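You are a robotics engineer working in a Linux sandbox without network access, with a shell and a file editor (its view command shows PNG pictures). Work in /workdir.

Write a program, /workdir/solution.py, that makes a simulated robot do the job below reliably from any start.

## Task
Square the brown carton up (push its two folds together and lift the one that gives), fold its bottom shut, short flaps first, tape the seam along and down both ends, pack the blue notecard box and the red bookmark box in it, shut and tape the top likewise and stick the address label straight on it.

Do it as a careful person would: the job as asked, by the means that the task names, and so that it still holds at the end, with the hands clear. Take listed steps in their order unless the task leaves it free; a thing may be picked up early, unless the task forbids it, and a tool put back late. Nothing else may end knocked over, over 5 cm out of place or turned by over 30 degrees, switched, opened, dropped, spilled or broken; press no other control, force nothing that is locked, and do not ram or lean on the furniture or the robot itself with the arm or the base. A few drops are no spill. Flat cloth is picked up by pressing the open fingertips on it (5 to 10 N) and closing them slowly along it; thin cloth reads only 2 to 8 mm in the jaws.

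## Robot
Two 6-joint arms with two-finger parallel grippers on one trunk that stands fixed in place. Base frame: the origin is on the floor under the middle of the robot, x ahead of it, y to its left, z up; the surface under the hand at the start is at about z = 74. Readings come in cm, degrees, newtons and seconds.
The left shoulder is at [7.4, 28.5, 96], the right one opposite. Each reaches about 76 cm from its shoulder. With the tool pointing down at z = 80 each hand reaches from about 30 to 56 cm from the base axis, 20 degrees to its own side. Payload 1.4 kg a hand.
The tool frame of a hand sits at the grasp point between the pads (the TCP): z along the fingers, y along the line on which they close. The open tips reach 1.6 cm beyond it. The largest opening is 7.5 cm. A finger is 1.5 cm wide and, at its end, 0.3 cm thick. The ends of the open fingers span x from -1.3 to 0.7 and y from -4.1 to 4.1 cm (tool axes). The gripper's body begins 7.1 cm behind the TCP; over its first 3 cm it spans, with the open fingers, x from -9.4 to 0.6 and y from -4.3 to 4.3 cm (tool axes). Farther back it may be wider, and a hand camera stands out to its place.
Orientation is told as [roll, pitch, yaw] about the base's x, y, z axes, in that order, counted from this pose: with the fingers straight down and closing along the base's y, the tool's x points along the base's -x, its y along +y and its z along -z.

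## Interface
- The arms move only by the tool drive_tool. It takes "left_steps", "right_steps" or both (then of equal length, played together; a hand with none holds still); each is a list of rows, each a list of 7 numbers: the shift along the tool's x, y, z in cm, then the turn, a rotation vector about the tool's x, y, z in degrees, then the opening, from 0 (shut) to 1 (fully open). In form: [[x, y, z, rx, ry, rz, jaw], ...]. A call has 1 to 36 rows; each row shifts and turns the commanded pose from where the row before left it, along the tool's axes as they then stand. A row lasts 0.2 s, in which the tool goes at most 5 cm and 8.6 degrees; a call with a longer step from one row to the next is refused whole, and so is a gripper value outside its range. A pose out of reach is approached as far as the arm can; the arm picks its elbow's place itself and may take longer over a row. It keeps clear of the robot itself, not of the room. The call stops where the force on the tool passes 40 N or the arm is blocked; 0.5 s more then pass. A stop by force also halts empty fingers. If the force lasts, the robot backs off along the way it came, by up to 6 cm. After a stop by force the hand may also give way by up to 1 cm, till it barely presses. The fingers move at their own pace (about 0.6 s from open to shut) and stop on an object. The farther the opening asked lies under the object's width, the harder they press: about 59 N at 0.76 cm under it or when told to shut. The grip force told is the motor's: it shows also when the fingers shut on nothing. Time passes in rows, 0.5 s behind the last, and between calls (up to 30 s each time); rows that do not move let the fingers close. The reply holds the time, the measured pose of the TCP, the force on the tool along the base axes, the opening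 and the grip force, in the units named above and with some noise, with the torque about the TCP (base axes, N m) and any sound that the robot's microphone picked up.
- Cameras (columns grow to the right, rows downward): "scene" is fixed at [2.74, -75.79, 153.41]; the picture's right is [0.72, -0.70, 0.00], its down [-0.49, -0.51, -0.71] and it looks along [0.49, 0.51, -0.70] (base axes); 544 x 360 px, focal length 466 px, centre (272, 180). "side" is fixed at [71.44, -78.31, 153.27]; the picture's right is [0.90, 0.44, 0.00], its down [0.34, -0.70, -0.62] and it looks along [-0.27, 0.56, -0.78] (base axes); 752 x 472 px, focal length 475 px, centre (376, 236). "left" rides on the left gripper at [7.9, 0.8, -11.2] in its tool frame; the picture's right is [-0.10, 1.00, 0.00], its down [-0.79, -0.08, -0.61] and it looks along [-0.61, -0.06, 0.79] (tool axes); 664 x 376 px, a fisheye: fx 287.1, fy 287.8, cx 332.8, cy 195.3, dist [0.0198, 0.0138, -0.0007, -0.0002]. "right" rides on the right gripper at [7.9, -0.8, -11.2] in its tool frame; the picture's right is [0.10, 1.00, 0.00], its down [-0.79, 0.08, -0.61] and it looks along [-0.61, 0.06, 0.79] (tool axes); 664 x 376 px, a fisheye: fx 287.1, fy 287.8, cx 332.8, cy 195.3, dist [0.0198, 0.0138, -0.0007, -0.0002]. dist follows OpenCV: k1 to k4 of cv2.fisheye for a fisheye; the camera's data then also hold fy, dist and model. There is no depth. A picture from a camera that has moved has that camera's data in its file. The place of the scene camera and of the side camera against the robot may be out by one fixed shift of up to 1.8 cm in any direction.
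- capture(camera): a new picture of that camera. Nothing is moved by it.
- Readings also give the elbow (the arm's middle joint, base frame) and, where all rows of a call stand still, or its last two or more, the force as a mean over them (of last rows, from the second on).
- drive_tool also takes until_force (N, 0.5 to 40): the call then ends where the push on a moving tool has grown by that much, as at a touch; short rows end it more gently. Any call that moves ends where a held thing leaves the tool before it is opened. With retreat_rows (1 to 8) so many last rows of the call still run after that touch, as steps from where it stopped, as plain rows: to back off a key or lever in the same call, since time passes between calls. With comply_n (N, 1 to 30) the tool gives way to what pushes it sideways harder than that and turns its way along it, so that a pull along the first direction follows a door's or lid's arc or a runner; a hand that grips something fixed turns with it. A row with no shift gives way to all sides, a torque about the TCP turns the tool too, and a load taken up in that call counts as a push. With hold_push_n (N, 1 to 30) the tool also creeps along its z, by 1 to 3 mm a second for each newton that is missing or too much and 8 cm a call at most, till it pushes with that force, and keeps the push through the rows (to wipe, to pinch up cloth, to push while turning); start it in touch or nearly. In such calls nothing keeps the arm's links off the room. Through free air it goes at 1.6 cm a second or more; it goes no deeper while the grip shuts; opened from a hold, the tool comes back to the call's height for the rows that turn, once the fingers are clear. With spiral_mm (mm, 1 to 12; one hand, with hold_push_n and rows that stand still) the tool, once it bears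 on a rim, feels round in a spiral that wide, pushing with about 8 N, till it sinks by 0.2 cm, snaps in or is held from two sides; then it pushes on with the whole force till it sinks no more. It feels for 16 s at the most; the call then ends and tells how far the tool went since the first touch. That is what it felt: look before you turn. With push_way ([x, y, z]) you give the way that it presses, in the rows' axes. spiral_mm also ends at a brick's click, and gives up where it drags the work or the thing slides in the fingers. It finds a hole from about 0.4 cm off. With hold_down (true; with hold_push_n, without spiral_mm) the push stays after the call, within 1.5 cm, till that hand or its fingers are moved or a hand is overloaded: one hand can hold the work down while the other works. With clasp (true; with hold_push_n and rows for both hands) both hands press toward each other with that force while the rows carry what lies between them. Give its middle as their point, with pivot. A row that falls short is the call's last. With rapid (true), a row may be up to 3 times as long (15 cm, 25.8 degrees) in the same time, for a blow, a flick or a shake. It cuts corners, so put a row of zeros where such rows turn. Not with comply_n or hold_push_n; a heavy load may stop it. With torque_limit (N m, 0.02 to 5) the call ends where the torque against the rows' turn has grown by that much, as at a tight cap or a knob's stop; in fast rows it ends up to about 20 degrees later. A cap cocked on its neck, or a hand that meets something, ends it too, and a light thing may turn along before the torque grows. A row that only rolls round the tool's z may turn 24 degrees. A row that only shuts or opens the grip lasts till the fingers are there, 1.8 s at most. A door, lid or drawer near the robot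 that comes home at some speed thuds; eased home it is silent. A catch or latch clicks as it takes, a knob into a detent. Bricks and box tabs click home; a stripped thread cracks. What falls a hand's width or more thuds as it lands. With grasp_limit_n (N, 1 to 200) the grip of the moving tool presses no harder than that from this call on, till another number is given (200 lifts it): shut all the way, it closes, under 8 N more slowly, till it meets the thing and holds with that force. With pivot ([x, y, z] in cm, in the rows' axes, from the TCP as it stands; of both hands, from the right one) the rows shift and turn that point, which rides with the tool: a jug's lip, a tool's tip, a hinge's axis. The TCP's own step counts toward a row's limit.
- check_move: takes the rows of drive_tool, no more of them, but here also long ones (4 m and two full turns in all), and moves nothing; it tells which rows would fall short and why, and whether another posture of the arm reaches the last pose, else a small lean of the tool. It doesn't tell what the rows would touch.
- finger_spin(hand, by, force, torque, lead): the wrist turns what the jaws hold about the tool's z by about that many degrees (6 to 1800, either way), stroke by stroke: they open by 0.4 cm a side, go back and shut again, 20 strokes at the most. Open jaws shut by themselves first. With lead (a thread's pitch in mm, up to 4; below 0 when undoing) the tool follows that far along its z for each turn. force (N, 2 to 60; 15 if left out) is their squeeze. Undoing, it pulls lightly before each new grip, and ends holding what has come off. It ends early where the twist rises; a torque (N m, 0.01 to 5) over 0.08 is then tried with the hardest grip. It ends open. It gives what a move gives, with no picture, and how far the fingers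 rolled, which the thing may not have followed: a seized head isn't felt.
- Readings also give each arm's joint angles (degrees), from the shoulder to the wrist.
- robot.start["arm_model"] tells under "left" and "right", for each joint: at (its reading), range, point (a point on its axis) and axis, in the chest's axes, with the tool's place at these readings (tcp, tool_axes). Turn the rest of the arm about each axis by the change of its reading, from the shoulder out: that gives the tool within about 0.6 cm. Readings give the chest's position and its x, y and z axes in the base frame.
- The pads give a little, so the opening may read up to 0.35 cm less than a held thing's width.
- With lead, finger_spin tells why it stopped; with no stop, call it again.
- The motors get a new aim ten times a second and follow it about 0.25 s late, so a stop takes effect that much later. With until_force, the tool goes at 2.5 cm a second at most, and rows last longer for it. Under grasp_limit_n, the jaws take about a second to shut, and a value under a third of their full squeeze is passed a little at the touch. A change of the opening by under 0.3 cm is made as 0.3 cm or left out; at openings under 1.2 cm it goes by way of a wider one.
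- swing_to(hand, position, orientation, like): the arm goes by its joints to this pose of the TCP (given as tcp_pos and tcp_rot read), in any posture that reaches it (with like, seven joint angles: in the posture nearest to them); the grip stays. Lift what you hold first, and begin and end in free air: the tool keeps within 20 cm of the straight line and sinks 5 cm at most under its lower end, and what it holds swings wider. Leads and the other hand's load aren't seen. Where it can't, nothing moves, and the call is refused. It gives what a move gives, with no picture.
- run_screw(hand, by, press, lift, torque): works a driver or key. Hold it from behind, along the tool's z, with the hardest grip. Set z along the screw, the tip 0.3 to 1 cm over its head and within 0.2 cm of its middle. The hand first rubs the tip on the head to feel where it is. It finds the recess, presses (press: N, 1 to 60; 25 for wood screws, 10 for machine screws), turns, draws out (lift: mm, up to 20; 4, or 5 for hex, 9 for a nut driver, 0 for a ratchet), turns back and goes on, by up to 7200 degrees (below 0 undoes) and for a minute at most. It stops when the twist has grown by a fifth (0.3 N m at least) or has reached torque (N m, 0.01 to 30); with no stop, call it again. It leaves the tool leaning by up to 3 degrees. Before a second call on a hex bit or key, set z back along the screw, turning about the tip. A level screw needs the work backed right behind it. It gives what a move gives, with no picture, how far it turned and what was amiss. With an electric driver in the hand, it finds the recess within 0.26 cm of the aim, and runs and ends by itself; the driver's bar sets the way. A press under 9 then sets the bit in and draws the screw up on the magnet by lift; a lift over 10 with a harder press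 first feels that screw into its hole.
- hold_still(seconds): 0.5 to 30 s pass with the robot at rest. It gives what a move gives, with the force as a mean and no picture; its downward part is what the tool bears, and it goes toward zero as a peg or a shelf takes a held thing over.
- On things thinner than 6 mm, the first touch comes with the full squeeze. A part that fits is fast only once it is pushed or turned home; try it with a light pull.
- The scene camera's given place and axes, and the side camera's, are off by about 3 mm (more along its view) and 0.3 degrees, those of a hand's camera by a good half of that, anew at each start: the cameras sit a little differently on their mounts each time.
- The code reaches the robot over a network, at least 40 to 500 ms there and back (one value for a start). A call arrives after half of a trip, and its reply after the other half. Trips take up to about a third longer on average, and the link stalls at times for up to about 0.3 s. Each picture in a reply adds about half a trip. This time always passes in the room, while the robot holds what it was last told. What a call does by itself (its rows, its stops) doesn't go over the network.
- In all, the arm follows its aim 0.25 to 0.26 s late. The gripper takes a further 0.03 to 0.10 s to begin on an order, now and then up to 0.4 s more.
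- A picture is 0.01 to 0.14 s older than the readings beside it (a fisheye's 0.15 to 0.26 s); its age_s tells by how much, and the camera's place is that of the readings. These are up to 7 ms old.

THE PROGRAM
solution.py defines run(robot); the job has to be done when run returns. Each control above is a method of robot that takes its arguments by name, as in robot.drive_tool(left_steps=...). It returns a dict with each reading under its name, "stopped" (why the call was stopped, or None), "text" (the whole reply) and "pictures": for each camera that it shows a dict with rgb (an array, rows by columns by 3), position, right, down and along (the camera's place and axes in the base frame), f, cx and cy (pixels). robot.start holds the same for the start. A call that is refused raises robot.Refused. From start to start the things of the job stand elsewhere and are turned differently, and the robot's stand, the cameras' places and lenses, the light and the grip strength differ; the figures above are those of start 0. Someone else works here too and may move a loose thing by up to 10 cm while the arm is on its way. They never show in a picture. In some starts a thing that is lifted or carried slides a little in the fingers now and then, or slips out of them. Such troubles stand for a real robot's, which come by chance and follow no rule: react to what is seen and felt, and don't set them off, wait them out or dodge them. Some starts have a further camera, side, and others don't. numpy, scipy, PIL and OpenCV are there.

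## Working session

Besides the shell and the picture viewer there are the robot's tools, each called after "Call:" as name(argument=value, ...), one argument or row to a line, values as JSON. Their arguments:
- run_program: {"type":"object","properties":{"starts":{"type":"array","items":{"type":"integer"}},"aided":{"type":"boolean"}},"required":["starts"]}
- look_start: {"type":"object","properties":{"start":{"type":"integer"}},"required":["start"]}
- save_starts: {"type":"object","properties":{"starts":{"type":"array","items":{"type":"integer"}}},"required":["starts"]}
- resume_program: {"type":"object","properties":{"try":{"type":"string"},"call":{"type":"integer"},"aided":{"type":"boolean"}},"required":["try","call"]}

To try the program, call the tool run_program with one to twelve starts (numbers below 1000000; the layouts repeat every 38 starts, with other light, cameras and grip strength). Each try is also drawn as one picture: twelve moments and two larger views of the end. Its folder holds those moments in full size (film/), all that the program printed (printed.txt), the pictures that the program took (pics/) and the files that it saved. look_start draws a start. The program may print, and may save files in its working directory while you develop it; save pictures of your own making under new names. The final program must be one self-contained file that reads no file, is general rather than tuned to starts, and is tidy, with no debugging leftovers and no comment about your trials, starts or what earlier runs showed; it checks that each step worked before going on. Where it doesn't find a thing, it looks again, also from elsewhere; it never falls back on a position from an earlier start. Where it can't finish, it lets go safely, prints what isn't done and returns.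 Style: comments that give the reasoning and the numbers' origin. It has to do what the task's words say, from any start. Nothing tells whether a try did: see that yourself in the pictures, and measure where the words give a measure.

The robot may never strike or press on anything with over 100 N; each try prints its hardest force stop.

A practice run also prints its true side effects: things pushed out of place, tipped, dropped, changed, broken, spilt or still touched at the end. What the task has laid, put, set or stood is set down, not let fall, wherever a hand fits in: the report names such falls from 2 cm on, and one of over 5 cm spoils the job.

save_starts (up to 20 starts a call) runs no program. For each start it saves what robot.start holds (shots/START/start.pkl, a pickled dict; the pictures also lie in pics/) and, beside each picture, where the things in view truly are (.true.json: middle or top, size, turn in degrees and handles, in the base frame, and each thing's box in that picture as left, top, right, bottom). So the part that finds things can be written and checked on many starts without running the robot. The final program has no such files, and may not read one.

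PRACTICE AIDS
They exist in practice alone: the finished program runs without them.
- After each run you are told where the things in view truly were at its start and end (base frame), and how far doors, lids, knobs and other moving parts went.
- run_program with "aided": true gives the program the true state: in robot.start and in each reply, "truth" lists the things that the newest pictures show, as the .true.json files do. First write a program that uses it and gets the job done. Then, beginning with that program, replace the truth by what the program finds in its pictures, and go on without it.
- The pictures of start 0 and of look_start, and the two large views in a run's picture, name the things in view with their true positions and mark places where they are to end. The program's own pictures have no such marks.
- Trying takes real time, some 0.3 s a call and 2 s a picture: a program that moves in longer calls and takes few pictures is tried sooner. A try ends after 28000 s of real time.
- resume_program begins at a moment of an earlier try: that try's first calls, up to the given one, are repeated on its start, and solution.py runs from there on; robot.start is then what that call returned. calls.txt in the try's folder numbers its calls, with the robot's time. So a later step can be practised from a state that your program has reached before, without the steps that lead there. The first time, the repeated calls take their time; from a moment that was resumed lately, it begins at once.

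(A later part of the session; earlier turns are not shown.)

Call:
run_program(
  starts=[25,32,0,24,10,59,12,48,7,13],
  aided=true,
)

```text
start 25: the program ran to its end; ended at 1407 s after 613 calls; force stops 0; side effects: none; picture: runs/102_start25/film.png
truly, at the start (base frame, cm): brown carton middle [51.7, -23.9, 74.2], turned -73.0 degrees; blue notecard box middle [42.7, -3.3, 75.6], turned 128.0 degrees; brown carton inside top [47.7, -25.1, 81.6], turned -73.0 degrees; red bookmark box middle [42.5, 15.9, 75.3], turned 171.0 degrees; address label middle [56.7, 7.4, 81.5], turned -66.0 degrees; brown carton left bottom flap middle [43.0, -23.1, 74.8], turned to 0.0 degrees (shut 90.0, open 0.0); brown carton front bottom flap middle [43.6, -26.4, 74.2], turned to 0.0 degrees (shut 90.0, open 0.0); brown carton left wall middle [50.8, -20.8, 74.8], turned to 2.0 degrees (shut 90.0, open 0.0); teal stream sample card middle [55.1, 63.2, 75.7], turned -89.0 degrees; brown carton back bottom flap middle [47.7, -40.3, 75.1], turned to 0.0 degrees (shut 90.0, open 0.0); brown carton left top flap middle [58.6, -18.5, 74.8], turned to 0.0 degrees (shut 90.0, open 0.0); brown carton front top flap middle [59.9, -21.5, 74.2], turned to 0.0 degrees (shut 90.0, open 0.0); brown carton back wall middle [55.9, -37.8, 75.1], turned to 178.0 degrees (shut 90.0, open 0.0); pink blossom sample card middle [55.1, 71.0, 75.7], turned -90.0 degrees
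truly, at the end (base frame, cm): brown carton middle [52.0, -12.3, 79.0], turned -50.0 degrees; blue notecard box middle [43.9, -20.0, 76.3], turned -140.0 degrees; brown carton inside top [46.3, -17.1, 74.8], turned -50.0 degrees; red bookmark box middle [49.0, -15.5, 76.0], turned -139.0 degrees; address label middle [43.3, -18.7, 84.0], turned -140.0 degrees; brown carton back wall middle [40.9, -22.2, 79.0], turned to 91.6 degrees (shut 90.0, open 0.0); brown carton back top flap middle [43.7, -19.8, 83.8], turned to 90.2 degrees (shut 90.0, open 0.0); brown carton left top flap middle [42.0, -11.8, 83.4], turned to 89.9 degrees (shut 90.0, open 0.0); brown carton back bottom flap middle [43.7, -19.8, 74.2], turned to 90.0 degrees (shut 90.0, open 0.0); brown carton right top flap middle [50.8, -22.7, 83.4], turned to 89.9 degrees (shut 90.0, open 0.0); brown carton left wall middle [39.6, -9.1, 79.0], turned to 88.4 degrees (shut 90.0, open 0.0); brown carton front top flap middle [49.2, -14.7, 83.8], turned to 90.2 degrees (shut 90.0, open 0.0); brown carton right wall middle [53.3, -25.5, 79.0], turned to 88.4 degrees (shut 90.0, open 0.0); brown carton left bottom flap middle [42.0, -11.8, 74.5], turned to 89.7 degrees (shut 90.0, open 0.0)
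truly, parts that move: brown carton left bottom flap turns from 90 (shut) to 0 (open) degrees: 0 at the start, -18.3 to 141.9 on the way, 89.7 at the end; brown carton front bottom flap turns from 90 (shut) to 0 (open) degrees: 0 at the start, -0.8 to 90.3 on the way, 90 at the end; brown carton left wall turns from 90 (shut) to 0 (open) degrees: 2 at the start, 2 to 101.3 on the way, 88.4 at the end; brown carton back bottom flap turns from 90 (shut) to 0 (open) degrees: 0 at the start, -15 to 90.3 on the way, 90 at the end; brown carton left top flap turns from 90 (shut) to 0 (open) degrees: 0 at the start, -18.5 to 141.1 on the way, 89.9 at the end; brown carton front top flap turns from 90 (shut) to 0 (open) degrees: 0 at the start, -13.8 to 90.3 on the way, 90.2 at the end; brown carton back wall turns from 90 (shut) to 0 (open) degrees: 178 at the start, 78.7 to 178 on the way, 91.6 at the end; brown carton back top flap turns from 90 (shut) to 0 (open) degrees: 0 at the start, -1 to 90.3 on the way, 90.2 at the end

start 32: the program ran to its end; ended at 1348 s after 638 calls; force stops 0; side effects: none; picture: runs/102_start32/film.png
truly, at the start (base frame, cm): brown carton middle [45.9, -22.7, 74.2], turned -74.0 degrees; blue notecard box middle [42.7, 4.0, 75.6], turned -77.0 degrees; brown carton inside top [41.9, -23.9, 81.6], turned -74.0 degrees; red bookmark box middle [47.7, 20.8, 75.3], turned -60.0 degrees; address label middle [53.1, -1.1, 81.5], turned -94.0 degrees; brown carton left bottom flap middle [37.2, -21.8, 74.8], turned to 0.0 degrees (shut 90.0, open 0.0); brown carton front bottom flap middle [37.7, -25.0, 74.2], turned to 0.0 degrees (shut 90.0, open 0.0); brown carton left wall middle [45.1, -19.6, 74.8],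 turned to 2.0 degrees (shut 90.0, open 0.0); brown carton back bottom flap middle [41.6, -39.0, 75.1], turned to 0.0 degrees (shut 90.0, open 0.0); brown carton left top flap middle [52.9, -17.4, 74.8], turned to 0.0 degrees (shut 90.0, open 0.0); brown carton front top flap middle [54.1, -20.5, 74.2], turned to 0.0 degrees (shut 90.0, open 0.0); brown carton back wall middle [49.8, -36.7, 75.1], turned to 178.0 degrees (shut 90.0, open 0.0); brown carton right bottom flap middle [42.9, -42.0, 74.4], turned to -0.0 degrees (shut 90.0, open 0.0); brown carton back top flap middle [58.0, -34.4, 75.1], turned to 0.0 degrees (shut 90.0, open 0.0); label feeder middle [56.6, -1.3, 77.7], turned -94.0 degrees
truly, at the end (base frame, cm): brown carton middle [51.4, -12.5, 79.0], turned -49.0 degrees; blue notecard box middle [43.3, -20.5, 76.3], turned -141.0 degrees; brown carton inside top [45.7, -17.4, 74.8], turned -49.0 degrees; red bookmark box middle [48.7, -16.0, 76.0], turned -139.0 degrees; address label middle [43.2, -19.8, 84.0], turned -138.0 degrees; brown carton back wall middle [40.3, -22.5, 79.0], turned to 91.5 degrees (shut 90.0, open 0.0); brown carton back top flap middle [43.1, -20.1, 83.8], turned to 90.3 degrees (shut 90.0, open 0.0); brown carton left top flap middle [41.3, -12.1, 83.4], turned to 90.0 degrees (shut 90.0, open 0.0); brown carton back bottom flap middle [43.1, -20.1, 74.2], turned to 90.0 degrees (shut 90.0, open 0.0); brown carton right top flap middle [50.4, -22.8, 83.4], turned to 90.0 degrees (shut 90.0, open 0.0); brown carton left wall middle [38.9, -9.4, 79.0], turned to 88.5 degrees (shut 90.0, open 0.0); brown carton front top flap middle [48.6, -14.9, 83.8], turned to 90.3 degrees (shut 90.0, open 0.0); brown carton right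 wall middle [52.8, -25.6, 79.0], turned to 88.5 degrees (shut 90.0, open 0.0); brown carton left bottom flap middle [41.3, -12.1, 74.5], turned to 89.7 degrees (shut 90.0, open 0.0); brown carton right bottom flap middle [50.4, -22.8, 74.5], turned to 89.7 degrees (shut 90.0, open 0.0)
truly, parts that move: brown carton left bottom flap turns from 90 (shut) to 0 (open) degrees: 0 at the start, -28.6 to 143.5 on the way, 89.7 at the end; brown carton front bottom flap turns from 90 (shut) to 0 (open) degrees: 0 at the start, -0.9 to 90.3 on the way, 90 at the end; brown carton left wall turns from 90 (shut) to 0 (open) degrees: 2 at the start, 2 to 111.1 on the way, 88.5 at the end; brown carton back bottom flap turns from 90 (shut) to 0 (open) degrees: 0 at the start, -11.9 to 90.3 on the way, 90 at the end; brown carton left top flap turns from 90 (shut) to 0 (open) degrees: 0 at the start, -18.4 to 138 on the way, 90 at the end; brown carton front top flap turns from 90 (shut) to 0 (open) degrees: 0 at the start, -14.2 to 90.3 on the way, 90.3 at the end; brown carton back wall turns from 90 (shut) to 0 (open) degrees: 178 at the start, 68.9 to 178 on the way, 91.5 at the end; brown carton right bottom flap turns from 90 (shut) to 0 (open) degrees: -0 at the start, -0.6 to 146.1 on the way, 89.7 at the end

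start 0: the program ran to its end; ended at 858 s after 343 calls; force stops 0; side effects: none; picture: runs/102_start0/film.png
truly, at the start (base frame, cm): blue notecard box middle [33.1, -6.1, 75.6], turned -93.0 degrees; brown carton inside top [40.3, -25.3, 81.6], turned -121.0 degrees; red bookmark box middle [37.6, 1.2, 75.3], turned -94.0 degrees; address label middle [51.3, -4.9, 81.5], turned -54.0 degrees; brown carton back bottom flap middle [29.1, -35.5, 75.1], turned to 0.0 degrees (shut 90.0, open 0.0); brown carton front bottom flap middle [36.6, -23.1, 74.2], turned to 0.0 degrees (shut 90.0, open 0.0); brown carton right bottom flap middle [27.7, -38.4, 74.4], turned to -0.0 degrees (shut 90.0, open 0.0); brown carton left bottom flap middle [38.6, -20.5, 74.8], turned to 0.0 degrees (shut 90.0, open 0.0); brown carton back wall middle [36.4, -39.9, 75.1], turned to 178.0 degrees (shut 90.0, open 0.0); brown carton right wall middle [34.7, -42.7, 74.4], turned to 2.0 degrees (shut 90.0, open 0.0); brown carton left wall middle [45.6, -24.7, 74.8], turned to 2.0 degrees (shut 90.0, open 0.0); brown carton back top flap middle [43.7, -44.3, 75.1], turned to 0.0 degrees (shut 90.0, open 0.0); brown carton right top flap middle [41.6, -46.9, 74.4], turned to -0.0 degrees (shut 90.0, open 0.0); brown carton front top flap middle [51.2, -31.9, 74.2], turned to 0.0 degrees (shut 90.0, open 0.0); brown carton left top flap middle [52.5, -28.9, 74.8], turned to 0.0 degrees (shut 90.0, open 0.0); label feeder middle [54.1, -2.9, 77.7], turned -54.0 degrees
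truly, at the end (base frame, cm): brown carton middle [28.5, -33.5, 86.1], turned -29.0 degrees; blue notecard box middle [32.5, 24.8, 75.6], turned -93.0 degrees; brown carton inside top [32.1, -27.0, 90.4], turned -29.0 degrees; red bookmark box middle [38.6, 15.7, 75.3], turned -95.0 degrees; address label middle [51.3, -4.9, 81.5], turned -54.0 degrees; brown carton front bottom flap middle [28.5, -33.6, 94.7], turned to -0.5 degrees (shut 90.0, open 0.0); brown carton left bottom flap middle [26.1, -23.9, 91.0], turned to 82.6 degrees (shut 90.0, open 0.0); brown carton left wall middle [23.0, -22.0, 86.1], turned to 87.4 degrees (shut 90.0, open 0.0); brown carton front top flap middle [28.5, -33.5, 77.6], turned to 0.5 degrees (shut 90.0, open 0.0); brown carton right bottom flap middle [38.6, -30.4, 90.7], turned to 88.0 degrees (shut 90.0, open 0.0); brown carton left top flap middle [22.9, -22.0, 78.0], turned to -1.2 degrees (shut 90.0, open 0.0); brown carton back bottom flap middle [35.4, -22.2, 94.3], turned to 26.0 degrees (shut 90.0, open 0.0); brown carton right wall middle [41.7, -32.3, 86.1], turned to 87.4 degrees (shut 90.0, open 0.0); brown carton back wall middle [36.2, -20.8, 86.1], turned to 92.6 degrees (shut 90.0, open 0.0); brown carton right top flap middle [41.7, -32.3, 78.0], turned to 1.2 degrees (shut 90.0, open 0.0); brown carton back top flap middle [36.2, -20.9, 77.6], turned to 1.4 degrees (shut 90.0, open 0.0)
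truly, parts that move: brown carton back bottom flap turns from 90 (shut) to 0 (open) degrees: 0 at the start, -23.9 to 51.1 on the way, 26 at the end; brown carton front bottom flap turns from 90 (shut) to 0 (open) degrees: 0 at the start, -0.5 to 1.3 on the way, -0.5 at the end; brown carton right bottom flap turns from 90 (shut) to 0 (open) degrees: -0 at the start, -1.3 to 135.8 on the way, 88 at the end; brown carton left bottom flap turns from 90 (shut) to 0 (open) degrees: 0 at the start, -18 to 147.8 on the way, 82.6 at the end; brown carton back wall turns from 90 (shut) to 0 (open) degrees: 178 at the start, 80.8 to 178 on the way, 92.6 at the end; brown carton right wall turns from 90 (shut) to 0 (open) degrees: 2 at the start, 2 to 99.2 on the way, 87.4 at the end; brown carton left wall turns from 90 (shut) to 0 (open) degrees: 2 at the start, 2 to 99.2 on the way, 87.4 at the end; brown carton back top flap turns from 90 (shut) to 0 (open) degrees: 0 at the start, -0.1 to 3.2 on the way, 1.4 at the end

start 24: the program ran to its end; ended at 1390 s after 655 calls; force stops 0; side effects: none; picture: runs/102_start24/film.png
truly, at the start (base frame, cm): brown carton middle [52.9, -19.2, 74.2], turned -117.0 degrees; blue notecard box middle [45.2, 3.4, 75.6], turned -96.0 degrees; brown carton inside top [49.1, -17.2, 81.6], turned -117.0 degrees; red bookmark box middle [50.1, 14.2, 75.3], turned -59.0 degrees; address label middle [63.3, 8.1, 81.5], turned -117.0 degrees; brown carton back bottom flap middle [38.7, -28.2, 75.1], turned to 0.0 degrees (shut 90.0, open 0.0); brown carton front bottom flap middle [45.3, -15.3, 74.2], turned to 0.0 degrees (shut 90.0, open 0.0); brown carton left bottom flap middle [47.2, -12.5, 74.8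], turned to 0.0 degrees (shut 90.0, open 0.0); brown carton right bottom flap middle [37.5, -31.2, 74.4], turned to -0.0 degrees (shut 90.0, open 0.0); brown carton back wall middle [46.3, -32.0, 75.1], turned to 178.0 degrees (shut 90.0, open 0.0); brown carton left wall middle [54.4, -16.3, 74.8], turned to 2.0 degrees (shut 90.0, open 0.0); brown carton right wall middle [44.8, -35.0, 74.4], turned to 2.0 degrees (shut 90.0, open 0.0); brown carton back top flap middle [53.8, -35.9, 75.1], turned to 0.0 degrees (shut 90.0, open 0.0); brown carton front top flap middle [60.4, -23.0, 74.2], turned to 0.0 degrees (shut 90.0, open 0.0); brown carton left top flap middle [61.6, -20.0, 74.8], turned to 0.0 degrees (shut 90.0, open 0.0); brown carton right top flap middle [52.0, -38.7, 74.4], turned to -0.0 degrees (shut 90.0, open 0.0)
truly, at the end (base frame, cm): brown carton middle [52.7, -10.3, 79.0], turned -51.0 degrees; address label middle [44.2, -17.4, 84.0], turned -142.0 degrees; brown carton back wall middle [41.4, -20.0, 79.0], turned to 91.6 degrees (shut 90.0, open 0.0); brown carton back top flap middle [44.3, -17.7, 83.8], turned to 90.2 degrees (shut 90.0, open 0.0); brown carton left top flap middle [42.7, -9.7, 83.4], turned to 89.9 degrees (shut 90.0, open 0.0); brown carton back bottom flap middle [44.3, -17.7, 74.2], turned to 90.0 degrees (shut 90.0, open 0.0); brown carton right top flap middle [51.4, -20.7, 83.4], turned to 89.9 degrees (shut 90.0, open 0.0); brown carton left wall middle [40.3, -6.9, 79.0], turned to 88.4 degrees (shut 90.0, open 0.0); brown carton right wall middle [53.8, -23.5, 79.0], turned to 88.4 degrees (shut 90.0, open 0.0)
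truly, parts that move: brown carton back bottom flap turns from 90 (shut) to 0 (open) degrees: 0 at the start, -13.5 to 90.3 on the way, 90 at the end; brown carton front bottom flap turns from 90 (shut) to 0 (open) degrees: 0 at the start, -0.6 to 90.3 on the way, 90 at the end; brown carton left bottom flap turns from 90 (shut) to 0 (open) degrees: 0 at the start, -18.2 to 142.3 on the way, 89.7 at the end; brown carton right bottom flap turns from 90 (shut) to 0 (open) degrees: -0 at the start, -1 to 147.4 on the way, 89.7 at the end; brown carton back wall turns from 90 (shut) to 0 (open) degrees: 178 at the start, 79.5 to 178 on the way, 91.6 at the end; brown carton left wall turns from 90 (shut) to 0 (open) degrees: 2 at the start, 2 to 100.5 on the way, 88.4 at the end; brown carton right wall turns from 90 (shut) to 0 (open) degrees: 2 at the start, 2 to 100.5 on the way, 88.4 at the end; brown carton back top flap turns from 90 (shut) to 0 (open) degrees: 0 at the start, -0.9 to 90.3 on the way, 90.2 at the end

start 10: the program ran to its end; ended at 1428 s after 706 calls; force stops 0; side effects: none; picture: runs/102_start10/film.png
truly, at the start (base frame, cm): brown carton middle [50.7, -16.5, 74.2], turned -105.0 degrees; blue notecard box middle [47.1, 4.5, 75.6], turned 78.0 degrees; brown carton inside top [46.6, -15.5, 81.6], turned -105.0 degrees; red bookmark box middle [47.5, 20.5, 75.3], turned 161.0 degrees; address label middle [56.7, 9.0, 81.5], turned -90.0 degrees; brown carton front bottom flap middle [42.5, -14.3, 74.2], turned to 0.0 degrees (shut 90.0, open 0.0); brown carton left bottom flap middle [43.7, -11.3, 74.8], turned to 0.0 degrees (shut 90.0, open 0.0); brown carton back bottom flap middle [38.7, -28.3,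 75.1], turned to 0.0 degrees (shut 90.0, open 0.0); teal stream sample card middle [50.1, 68.2, 75.7], turned -89.0 degrees; brown carton right bottom flap middle [38.3, -31.6, 74.4], turned to -0.0 degrees (shut 90.0, open 0.0); brown carton left wall middle [51.5, -13.4, 74.8], turned to 2.0 degrees (shut 90.0, open 0.0); brown carton back wall middle [46.9, -30.5, 75.1], turned to 178.0 degrees (shut 90.0, open 0.0); brown carton right wall middle [46.1, -33.7, 74.4], turned to 2.0 degrees (shut 90.0, open 0.0); pink blossom sample card middle [50.1, 76.0, 75.7], turned -90.0 degrees; brown carton left top flap middle [59.4, -15.5, 74.8], turned to 0.0 degrees (shut 90.0, open 0.0); brown carton front top flap middle [58.9, -18.7, 74.2], turned to 0.0 degrees (shut 90.0, open 0.0)
truly, at the end (base frame, cm): brown carton middle [47.7, -12.4, 79.0], turned -49.0 degrees; address label middle [39.6, -19.8, 84.0], turned -139.0 degrees; brown carton back wall middle [36.8, -22.5, 79.0], turned to 91.7 degrees (shut 90.0, open 0.0); brown carton back top flap middle [39.6, -20.1, 83.8], turned to 90.3 degrees (shut 90.0, open 0.0); brown carton right top flap middle [46.8, -22.8, 83.4], turned to 90.0 degrees (shut 90.0, open 0.0); brown carton left top flap middle [37.7, -12.1, 83.4], turned to 90.0 degrees (shut 90.0, open 0.0); brown carton back bottom flap middle [39.6, -20.1, 74.2], turned to 90.0 degrees (shut 90.0, open 0.0); brown carton left wall middle [35.2, -9.4, 79.0], turned to 88.3 degrees (shut 90.0, open 0.0); brown carton right wall middle [49.3, -25.5, 79.0], turned to 88.3 degrees (shut 90.0, open 0.0); brown carton front top flap middle [44.9, -14.8, 83.8], turned to 90.3 degrees (shut 90.0, open 0.0); red tape gun middle [49.7, -52.7, 76.9],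 turned 10.0 degrees
truly, parts that move: brown carton front bottom flap turns from 90 (shut) to 0 (open) degrees: 0 at the start, -0.5 to 90.3 on the way, 90 at the end; brown carton left bottom flap turns from 90 (shut) to 0 (open) degrees: 0 at the start, -18.1 to 143.5 on the way, 89.7 at the end; brown carton back bottom flap turns from 90 (shut) to 0 (open) degrees: 0 at the start, -27.7 to 90.3 on the way, 90 at the end; brown carton right bottom flap turns from 90 (shut) to 0 (open) degrees: -0 at the start, -0.8 to 139.2 on the way, 89.7 at the end; brown carton left wall turns from 90 (shut) to 0 (open) degrees: 2 at the start, 2 to 100.1 on the way, 88.3 at the end; brown carton back wall turns from 90 (shut) to 0 (open) degrees: 178 at the start, 79.9 to 178 on the way, 91.7 at the end; brown carton right wall turns from 90 (shut) to 0 (open) degrees: 2 at the start, 2 to 100.1 on the way, 88.3 at the end; brown carton left top flap turns from 90 (shut) to 0 (open) degrees: 0 at the start, -18 to 140.3 on the way, 90 at the end

start 59: the program ran to its end; ended at 1310 s after 629 calls; force stops 0; side effects: none; picture: runs/102_start59/film.png
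truly, at the start (base frame, cm): brown carton middle [46.4, -8.5, 74.2], turned -83.0 degrees; blue notecard box middle [51.0, 19.8, 75.6], turned 103.0 degrees; brown carton inside top [42.2, -9.0, 81.6], turned -83.0 degrees; red bookmark box middle [39.8, 17.4, 75.3], turned -173.0 degrees; address label middle [67.8, 4.6, 81.5], turned -98.0 degrees; brown carton front bottom flap middle [38.0, -9.6, 74.2], turned to 0.0 degrees (shut 90.0, open 0.0); brown carton left bottom flap middle [37.9, -6.3, 74.8], turned to 0.0 degrees (shut 90.0, open 0.0); brown carton back bottom flap middle [39.8, -24.0, 75.1], turned to 0.0 degrees (shut 90.0, open 0.0); brown carton left wall middle [46.0, -5.3, 74.8], turned to 2.0 degrees (shut 90.0, open 0.0); brown carton right bottom flap middle [40.6, -27.1, 74.4], turned to -0.0 degrees (shut 90.0, open 0.0); brown carton back wall middle [48.3, -22.9, 75.1], turned to 178.0 degrees (shut 90.0, open 0.0); brown carton right wall middle [48.7, -26.1, 74.4], turned to 2.0 degrees (shut 90.0, open 0.0); brown carton left top flap middle [54.0, -4.2, 74.8], turned to 0.0 degrees (shut 90.0, open 0.0); brown carton front top flap middle [54.9, -7.4, 74.2], turned to 0.0 degrees (shut 90.0, open 0.0); brown carton back top flap middle [56.7, -21.8, 75.1], turned to 0.0 degrees (shut 90.0, open 0.0); brown carton right top flap middle [56.7, -25.1, 74.4], turned to -0.0 degrees (shut 90.0, open 0.0)
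truly, at the end (base frame, cm): brown carton middle [51.8, -10.9, 79.0], turned -49.0 degrees; blue notecard box middle [44.3, -19.1, 76.3], turned 41.0 degrees; brown carton inside top [46.2, -15.9, 74.8], turned -49.0 degrees; red bookmark box middle [48.8, -14.0, 76.0], turned -138.0 degrees; address label middle [43.7, -18.3, 84.0], turned -138.0 degrees; brown carton back wall middle [40.9, -21.1, 79.0], turned to 91.6 degrees (shut 90.0, open 0.0); brown carton back top flap middle [43.7, -18.6, 83.8], turned to 90.2 degrees (shut 90.0, open 0.0); brown carton left top flap middle [41.8, -10.7, 83.4], turned to 89.9 degrees (shut 90.0, open 0.0); brown carton back bottom flap middle [43.7, -18.6, 74.2], turned to 90.0 degrees (shut 90.0, open 0.0); brown carton right top flap middle [50.9, -21.3, 83.4], turned to 89.9 degrees (shut 90.0, open 0.0); brown carton left wall middle [39.3, -8.0, 79.0], turned to 88.4 degrees (shut 90.0, open 0.0); brown carton front top flap middle [49.0, -13.4, 83.8], turned to 90.3 degrees (shut 90.0, open 0.0); brown carton right wall middle [53.4, -24.0, 79.0], turned to 88.4 degrees (shut 90.0, open 0.0); brown carton left bottom flap middle [41.8, -10.7, 74.5], turned to 89.7 degrees (shut 90.0, open 0.0)
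truly, parts that move: brown carton front bottom flap turns from 90 (shut) to 0 (open) degrees: 0 at the start, -1.1 to 90.3 on the way, 90 at the end; brown carton left bottom flap turns from 90 (shut) to 0 (open) degrees: 0 at the start, -18.8 to 141.8 on the way, 89.7 at the end; brown carton back bottom flap turns from 90 (shut) to 0 (open) degrees: 0 at the start, -11.7 to 90.3 on the way, 90 at the end; brown carton left wall turns from 90 (shut) to 0 (open) degrees: 2 at the start, 2 to 102.4 on the way, 88.4 at the end; brown carton right bottom flap turns from 90 (shut) to 0 (open) degrees: -0 at the start, -0.4 to 145.5 on the way, 89.7 at the end; brown carton back wall turns from 90 (shut) to 0 (open) degrees: 178 at the start, 77.6 to 178 on the way, 91.6 at the end; brown carton right wall turns from 90 (shut) to 0 (open) degrees: 2 at the start, 2 to 102.4 on the way, 88.4 at the end; brown carton left top flap turns from 90 (shut) to 0 (open) degrees: 0 at the start, -17.9 to 140.9 on the way, 89.9 at the end

start 12: the program ran to its end; ended at 453 s after 200 calls; force stops 0; side effects: none; picture: runs/102_start12/film.png
truly, at the start (base frame, cm): brown carton middle [50.4, -13.4, 74.2], turned -80.0 degrees; blue notecard box middle [43.4, 7.5, 75.6], turned -165.0 degrees; brown carton inside top [46.3, -14.1, 81.6], turned -80.0 degrees; red bookmark box middle [48.6, 22.7, 75.3], turned 41.0 degrees; address label middle [67.6, 11.2, 81.5], turned -121.0 degrees; brown carton left bottom flap middle [41.9, -11.5, 74.8], turned to 0.0 degrees (shut 90.0, open 0.0); brown carton front bottom flap middle [42.0, -14.8, 74.2], turned to 0.0 degrees (shut 90.0, open 0.0); brown carton left wall middle [49.9, -10.1, 74.8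], turned to 2.0 degrees (shut 90.0, open 0.0); brown carton back bottom flap middle [44.4, -29.1, 75.1], turned to 0.0 degrees (shut 90.0, open 0.0); brown carton back wall middle [52.8, -27.6, 75.1], turned to 178.0 degrees (shut 90.0, open 0.0); teal stream sample card middle [55.1, 68.2, 75.7], turned -89.0 degrees; brown carton left top flap middle [57.9, -8.8, 74.8], turned to 0.0 degrees (shut 90.0, open 0.0); brown carton front top flap middle [58.8, -11.9, 74.2], turned to 0.0 degrees (shut 90.0, open 0.0); pink blossom sample card middle [55.1, 76.0, 75.7], turned -90.0 degrees; brown carton back top flap middle [61.2, -26.2, 75.1], turned to 0.0 degrees (shut 90.0, open 0.0); purple vine sample card middle [55.1, 83.8, 75.7], turned -91.0 degrees
truly, at the end (base frame, cm): brown carton middle [47.2, -6.4, 74.2], turned -88.0 degrees; blue notecard box middle [54.3, 33.7, 75.6], turned -166.0 degrees; brown carton inside top [43.0, -6.5, 81.6], turned -88.0 degrees; red bookmark box middle [48.6, 22.7, 75.3], turned 41.0 degrees; address label middle [67.6, 11.2, 81.5], turned -121.0 degrees; brown carton right bottom flap middle [39.5, -18.8, 81.4], turned to -0.0 degrees (shut 90.0, open 0.0); brown carton back bottom flap middle [38.8, -9.7, 88.7], turned to 0.0 degrees (shut 90.0, open 0.0); brown carton right wall middle [47.6, -18.6, 81.4], turned to 77.9 degrees (shut 90.0, open 0.0); red tape gun middle [48.4, -57.9, 76.9], turned 30.0 degrees
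truly, parts that move: brown carton left bottom flap turns from 90 (shut) to 0 (open) degrees: 0 at the start, 0 to 0 on the way, 0 at the end; brown carton front bottom flap turns from 90 (shut) to 0 (open) degrees: 0 at the start, 0 to 0 on the way, 0 at the end; brown carton left wall turns from 90 (shut) to 0 (open) degrees: 2 at the start, 2 to 102.1 on the way, 77.9 at the end; brown carton back bottom flap turns from 90 (shut) to 0 (open) degrees: 0 at the start, 0 to 0 on the way, 0 at the end; brown carton back wall turns from 90 (shut) to 0 (open) degrees: 178 at the start, 77.9 to 178 on the way, 102.1 at the end; brown carton left top flap turns from 90 (shut) to 0 (open) degrees: 0 at the start, 0 to 0 on the way, 0 at the end; brown carton front top flap turns from 90 (shut) to 0 (open) degrees: 0 at the start, 0 to 0 on the way, 0 at the end; brown carton back top flap turns from 90 (shut) to 0 (open) degrees: 0 at the start, 0 to 0 on the way, 0 at the end

start 48: the program ran to its end; ended at 1267 s after 603 calls; force stops 0; side effects: none; picture: runs/102_start48/film.png
truly, at the start (base frame, cm): brown carton middle [50.7, -16.5, 74.2], turned -105.0 degrees; blue notecard box middle [47.1, 4.5, 75.6], turned 78.0 degrees; brown carton inside top [46.6, -15.5, 81.6], turned -105.0 degrees; red bookmark box middle [47.5, 20.5, 75.3], turned 161.0 degrees; address label middle [56.7, 9.0, 81.5], turned -90.0 degrees; brown carton left bottom flap middle [43.7, -11.3, 74.8], turned to 0.0 degrees (shut 90.0, open 0.0); brown carton front bottom flap middle [42.5, -14.3, 74.2], turned to 0.0 degrees (shut 90.0, open 0.0); brown carton back bottom flap middle [38.7, -28.3, 75.1], turned to 0.0 degrees (shut 90.0, open 0.0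); brown carton left wall middle [51.5, -13.4, 74.8], turned to 2.0 degrees (shut 90.0, open 0.0); brown carton right bottom flap middle [38.3, -31.6, 74.4], turned to -0.0 degrees (shut 90.0, open 0.0); brown carton back wall middle [46.9, -30.5, 75.1], turned to 178.0 degrees (shut 90.0, open 0.0); brown carton right wall middle [46.1, -33.7, 74.4], turned to 2.0 degrees (shut 90.0, open 0.0); brown carton left top flap middle [59.4, -15.5, 74.8], turned to 0.0 degrees (shut 90.0, open 0.0); brown carton front top flap middle [58.9, -18.7, 74.2], turned to 0.0 degrees (shut 90.0, open 0.0); brown carton back top flap middle [55.2, -32.7, 75.1], turned to 0.0 degrees (shut 90.0, open 0.0); teal stream sample card middle [50.1, 68.2, 75.7], turned -89.0 degrees
truly, at the end (base frame, cm): brown carton middle [47.9, -12.3, 79.0], turned -50.0 degrees; blue notecard box middle [40.1, -20.0, 76.3], turned 39.0 degrees; brown carton inside top [42.2, -17.0, 74.8], turned -50.0 degrees; red bookmark box middle [45.2, -15.8, 76.0], turned -140.0 degrees; address label middle [39.5, -19.6, 84.0], turned -141.0 degrees; brown carton back wall middle [36.7, -22.1, 79.0], turned to 91.6 degrees (shut 90.0, open 0.0); brown carton back top flap middle [39.5, -19.7, 83.8], turned to 90.2 degrees (shut 90.0, open 0.0); brown carton right top flap middle [46.7, -22.6, 83.4], turned to 89.9 degrees (shut 90.0, open 0.0); brown carton left top flap middle [37.9, -11.8, 83.4], turned to 89.9 degrees (shut 90.0, open 0.0); brown carton back bottom flap middle [39.5, -19.7, 74.2], turned to 90.0 degrees (shut 90.0, open 0.0); brown carton right wall middle [49.1, -25.4, 79.0], turned to 88.4 degrees (shut 90.0, open 0.0); brown carton left wall middle [35.4, -9.0, 79.0], turned to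 88.4 degrees (shut 90.0, open 0.0); brown carton front top flap middle [45.0, -14.6, 83.8], turned to 90.3 degrees (shut 90.0, open 0.0); red tape gun middle [49.5, -52.8, 76.9], turned 10.0 degrees; brown carton left bottom flap middle [37.9, -11.8, 74.5], turned to 89.7 degrees (shut 90.0, open 0.0)
truly, parts that move: brown carton left bottom flap turns from 90 (shut) to 0 (open) degrees: 0 at the start, -18.6 to 142.6 on the way, 89.7 at the end; brown carton front bottom flap turns from 90 (shut) to 0 (open) degrees: 0 at the start, -1 to 90.3 on the way, 90 at the end; brown carton back bottom flap turns from 90 (shut) to 0 (open) degrees: 0 at the start, -28.5 to 90.3 on the way, 90 at the end; brown carton left wall turns from 90 (shut) to 0 (open) degrees: 2 at the start, 2 to 100 on the way, 88.4 at the end; brown carton right bottom flap turns from 90 (shut) to 0 (open) degrees: -0 at the start, -1 to 145.8 on the way, 89.7 at the end; brown carton back wall turns from 90 (shut) to 0 (open) degrees: 178 at the start, 80 to 178 on the way, 91.6 at the end; brown carton right wall turns from 90 (shut) to 0 (open) degrees: 2 at the start, 2 to 100 on the way, 88.4 at the end; brown carton left top flap turns from 90 (shut) to 0 (open) degrees: 0 at the start, -18.5 to 139.4 on the way, 89.9 at the end

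start 7: the program ran to its end; ended at 1511 s after 755 calls; force stops 0; side effects: none; picture: runs/102_start7/film.png
truly, at the start (base frame, cm): brown carton middle [38.8, -18.9, 74.2], turned -97.0 degrees; blue notecard box middle [34.1, 3.3, 75.6], turned 108.0 degrees; brown carton inside top [34.6, -18.4, 81.6], turned -97.0 degrees; red bookmark box middle [28.4, 18.2, 75.3], turned 76.0 degrees; address label middle [49.5, 5.8, 81.5], turned -63.0 degrees; brown carton front bottom flap middle [30.3, -17.8, 74.2], turned to 0.0 degrees (shut 90.0, open 0.0); brown carton left bottom flap middle [31.1, -14.7, 74.8], turned to 0.0 degrees (shut 90.0, open 0.0); brown carton back bottom flap middle [28.6, -32.2, 75.1], turned to 0.0 degrees (shut 90.0, open 0.0); brown carton left wall middle [39.2, -15.6, 74.8], turned to 2.0 degrees (shut 90.0, open 0.0); brown carton back wall middle [37.0, -33.3, 75.1], turned to 178.0 degrees (shut 90.0, open 0.0); brown carton right bottom flap middle [28.6, -35.5, 74.4], turned to -0.0 degrees (shut 90.0, open 0.0); brown carton right wall middle [36.6, -36.5, 74.4], turned to 2.0 degrees (shut 90.0, open 0.0); brown carton front top flap middle [47.2, -19.9, 74.2], turned to 0.0 degrees (shut 90.0, open 0.0); brown carton left top flap middle [47.2, -16.6, 74.8], turned to 0.0 degrees (shut 90.0, open 0.0); brown carton back top flap middle [45.5, -34.3, 75.1], turned to 0.0 degrees (shut 90.0, open 0.0); brown carton right top flap middle [44.7, -37.5, 74.4], turned to -0.0 degrees (shut 90.0, open 0.0)
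truly, at the end (base frame, cm): brown carton middle [49.4, -15.4, 79.0], turned -50.0 degrees; address label middle [41.2, -22.3, 84.0], turned -141.0 degrees; brown carton back wall middle [38.2, -25.2, 79.0], turned to 91.4 degrees (shut 90.0, open 0.0); brown carton back top flap middle [41.1, -22.8, 83.8], turned to 90.2 degrees (shut 90.0, open 0.0); red tape gun middle [39.4, -52.8, 76.9], turned 9.0 degrees; brown carton left top flap middle [39.4, -14.9, 83.4], turned to 89.9 degrees (shut 90.0, open 0.0); brown carton right top flap middle [48.2, -25.7, 83.4], turned to 89.9 degrees (shut 90.0, open 0.0); brown carton left wall middle [37.0, -12.1, 79.0], turned to 88.6 degrees (shut 90.0, open 0.0); brown carton front top flap middle [46.6, -17.8, 83.8], turned to 90.2 degrees (shut 90.0, open 0.0); brown carton right wall middle [50.6, -28.5, 79.0], turned to 88.6 degrees (shut 90.0, open 0.0); teal stream sample card middle [40.1, 68.2, 75.7], turned -89.0 degrees
truly, parts that move: brown carton front bottom flap turns from 90 (shut) to 0 (open) degrees: 0 at the start, -1.2 to 90.3 on the way, 90 at the end; brown carton left bottom flap turns from 90 (shut) to 0 (open) degrees: 0 at the start, -18.9 to 142 on the way, 89.7 at the end; brown carton back bottom flap turns from 90 (shut) to 0 (open) degrees: 0 at the start, -15.7 to 90.3 on the way, 90 at the end; brown carton left wall turns from 90 (shut) to 0 (open) degrees: 2 at the start, 2 to 102.7 on the way, 88.6 at the end; brown carton back wall turns from 90 (shut) to 0 (open) degrees: 178 at the start, 77.3 to 178 on the way, 91.4 at the end; brown carton right bottom flap turns from 90 (shut) to 0 (open) degrees: -0 at the start, -0.2 to 146.2 on the way, 89.7 at the end; brown carton right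 wall turns from 90 (shut) to 0 (open) degrees: 2 at the start, 2 to 102.7 on the way, 88.6 at the end; brown carton front top flap turns from 90 (shut) to 0 (open) degrees: 0 at the start, -14.6 to 90.3 on the way, 90.2 at the end

start 13: the program ran to its end; ended at 1695 s after 824 calls; force stops 2, the hardest at 40 N; side effects: none; picture: runs/102_start13/film.png
truly, at the start (base frame, cm): brown carton middle [49.6, -25.5, 74.2], turned -103.0 degrees; blue notecard box middle [39.2, -6.0, 75.6], turned 32.0 degrees; brown carton inside top [45.5, -24.5, 81.6], turned -103.0 degrees; red bookmark box middle [41.3, 10.0, 75.3], turned -18.0 degrees; address label middle [51.9, -1.0, 81.5], turned -85.0 degrees; brown carton front bottom flap middle [41.3, -23.5, 74.2], turned to 0.0 degrees (shut 90.0, open 0.0); brown carton left bottom flap middle [42.4, -20.5, 74.8], turned to 0.0 degrees (shut 90.0, open 0.0); brown carton back bottom flap middle [38.0, -37.6, 75.1], turned to 0.0 degrees (shut 90.0, open 0.0); brown carton right bottom flap middle [37.6, -40.9, 74.4], turned to -0.0 degrees (shut 90.0, open 0.0); brown carton left wall middle [50.4, -22.3, 74.8], turned to 2.0 degrees (shut 90.0, open 0.0); brown carton back wall middle [46.3, -39.6, 75.1], turned to 178.0 degrees (shut 90.0, open 0.0); brown carton right wall middle [45.5, -42.8, 74.4], turned to 2.0 degrees (shut 90.0, open 0.0); brown carton left top flap middle [58.3, -24.2, 74.8], turned to 0.0 degrees (shut 90.0, open 0.0); brown carton front top flap middle [57.9, -27.4, 74.2], turned to 0.0 degrees (shut 90.0, open 0.0); brown carton back top flap middle [54.6, -41.5, 75.1], turned to 0.0 degrees (shut 90.0, open 0.0); brown carton right top flap middle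 [53.5, -44.6, 74.4], turned to -0.0 degrees (shut 90.0, open 0.0)
truly, at the end (base frame, cm): brown carton middle [48.0, -8.5, 79.0], turned -43.0 degrees; address label middle [40.1, -16.6, 84.0], turned -133.0 degrees; brown carton back wall middle [38.1, -19.6, 79.0], turned to 91.6 degrees (shut 90.0, open 0.0); brown carton back top flap middle [40.6, -16.9, 83.8], turned to 90.3 degrees (shut 90.0, open 0.0); brown carton left top flap middle [38.0, -9.2, 83.4], turned to 89.9 degrees (shut 90.0, open 0.0); brown carton back bottom flap middle [40.6, -16.9, 74.2], turned to 90.0 degrees (shut 90.0, open 0.0); teal stream sample card middle [45.1, 58.2, 75.7], turned -89.0 degrees; brown carton right top flap middle [48.1, -18.9, 83.4], turned to 89.9 degrees (shut 90.0, open 0.0); red tape gun middle [44.6, -63.2, 76.9], turned 11.0 degrees; brown carton left wall middle [35.2, -6.7, 79.0], turned to 88.4 degrees (shut 90.0, open 0.0); brown carton right wall middle [50.8, -21.3, 79.0], turned to 88.4 degrees (shut 90.0, open 0.0); brown carton front top flap middle [45.4, -11.1, 83.8], turned to 90.3 degrees (shut 90.0, open 0.0); pink blossom sample card middle [45.1, 66.0, 75.7], turned -90.0 degrees
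truly, parts that move: brown carton front bottom flap turns from 90 (shut) to 0 (open) degrees: 0 at the start, -0.7 to 90.3 on the way, 90 at the end; brown carton left bottom flap turns from 90 (shut) to 0 (open) degrees: 0 at the start, -19.2 to 141.7 on the way, 89.7 at the end; brown carton back bottom flap turns from 90 (shut) to 0 (open) degrees: 0 at the start, -28 to 90.4 on the way, 90 at the end; brown carton right bottom flap turns from 90 (shut) to 0 (open) degrees: -0 at the start, -0.4 to 145.1 on the way, 89.7 at the end; brown carton left wall turns from 90 (shut) to 0 (open) degrees: 2 at the start, 2 to 100.5 on the way, 88.4 at the end; brown carton back wall turns from 90 (shut) to 0 (open) degrees: 178 at the start, 79.5 to 178 on the way, 91.6 at the end; brown carton right wall turns from 90 (shut) to 0 (open) degrees: 2 at the start, 2 to 100.5 on the way, 88.4 at the end; brown carton left top flap turns from 90 (shut) to 0 (open) degrees: 0 at the start, -19.4 to 141.3 on the way, 89.9 at the end
```

```bash
cd /workdir && ./lg 102:0 | grep -v " seen " | cut -c1-220 | head -70; echo ------; ./lg 102:12 | grep -v " seen " | cut -c1-220 | head -50
```

```text
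--- 102_start0
offset [0.2 0 0]
 =0@56 =1@56 =2@92
 =3@152
 =4@183
 =5@228
Looking again: the right hand cannot reach [ 29 -30 103]
Trying again: a long flap has sprung back
Looking again: the right hand cannot reach [ 29 -31 103]
Trying again: a long flap has sprung back
Looking again: the right hand cannot reach [ 29 -32 103]
Trying again: a long flap has sprung back
Looking again: the right hand cannot reach [ 28 -34 103]
Not done 6 folding the bottom's long flaps: a long flap has sprung back #337
> label [-5.9 -28.6 -4.6] turn64.8 tilt0 z[81.4, 81.6]
------
--- 102_start12
no side camera
offset [0.5 0.1 0]
 =0@55 =1@71 =2@87
 =3@120
Looking again: there is no room to close the carton
Trying again: the carton does not stand
Looking again: there is no room to close the carton
Trying again: the carton does not stand
Looking again: there is no room to close the carton
Trying again: the carton does not stand
Looking again: there is no room to close the carton
Not done 4 standing it bottom up: the carton does not stand #194
> label [18.4 -21.0 0] turn57.1 tilt0 z[81.4, 81.6]
```

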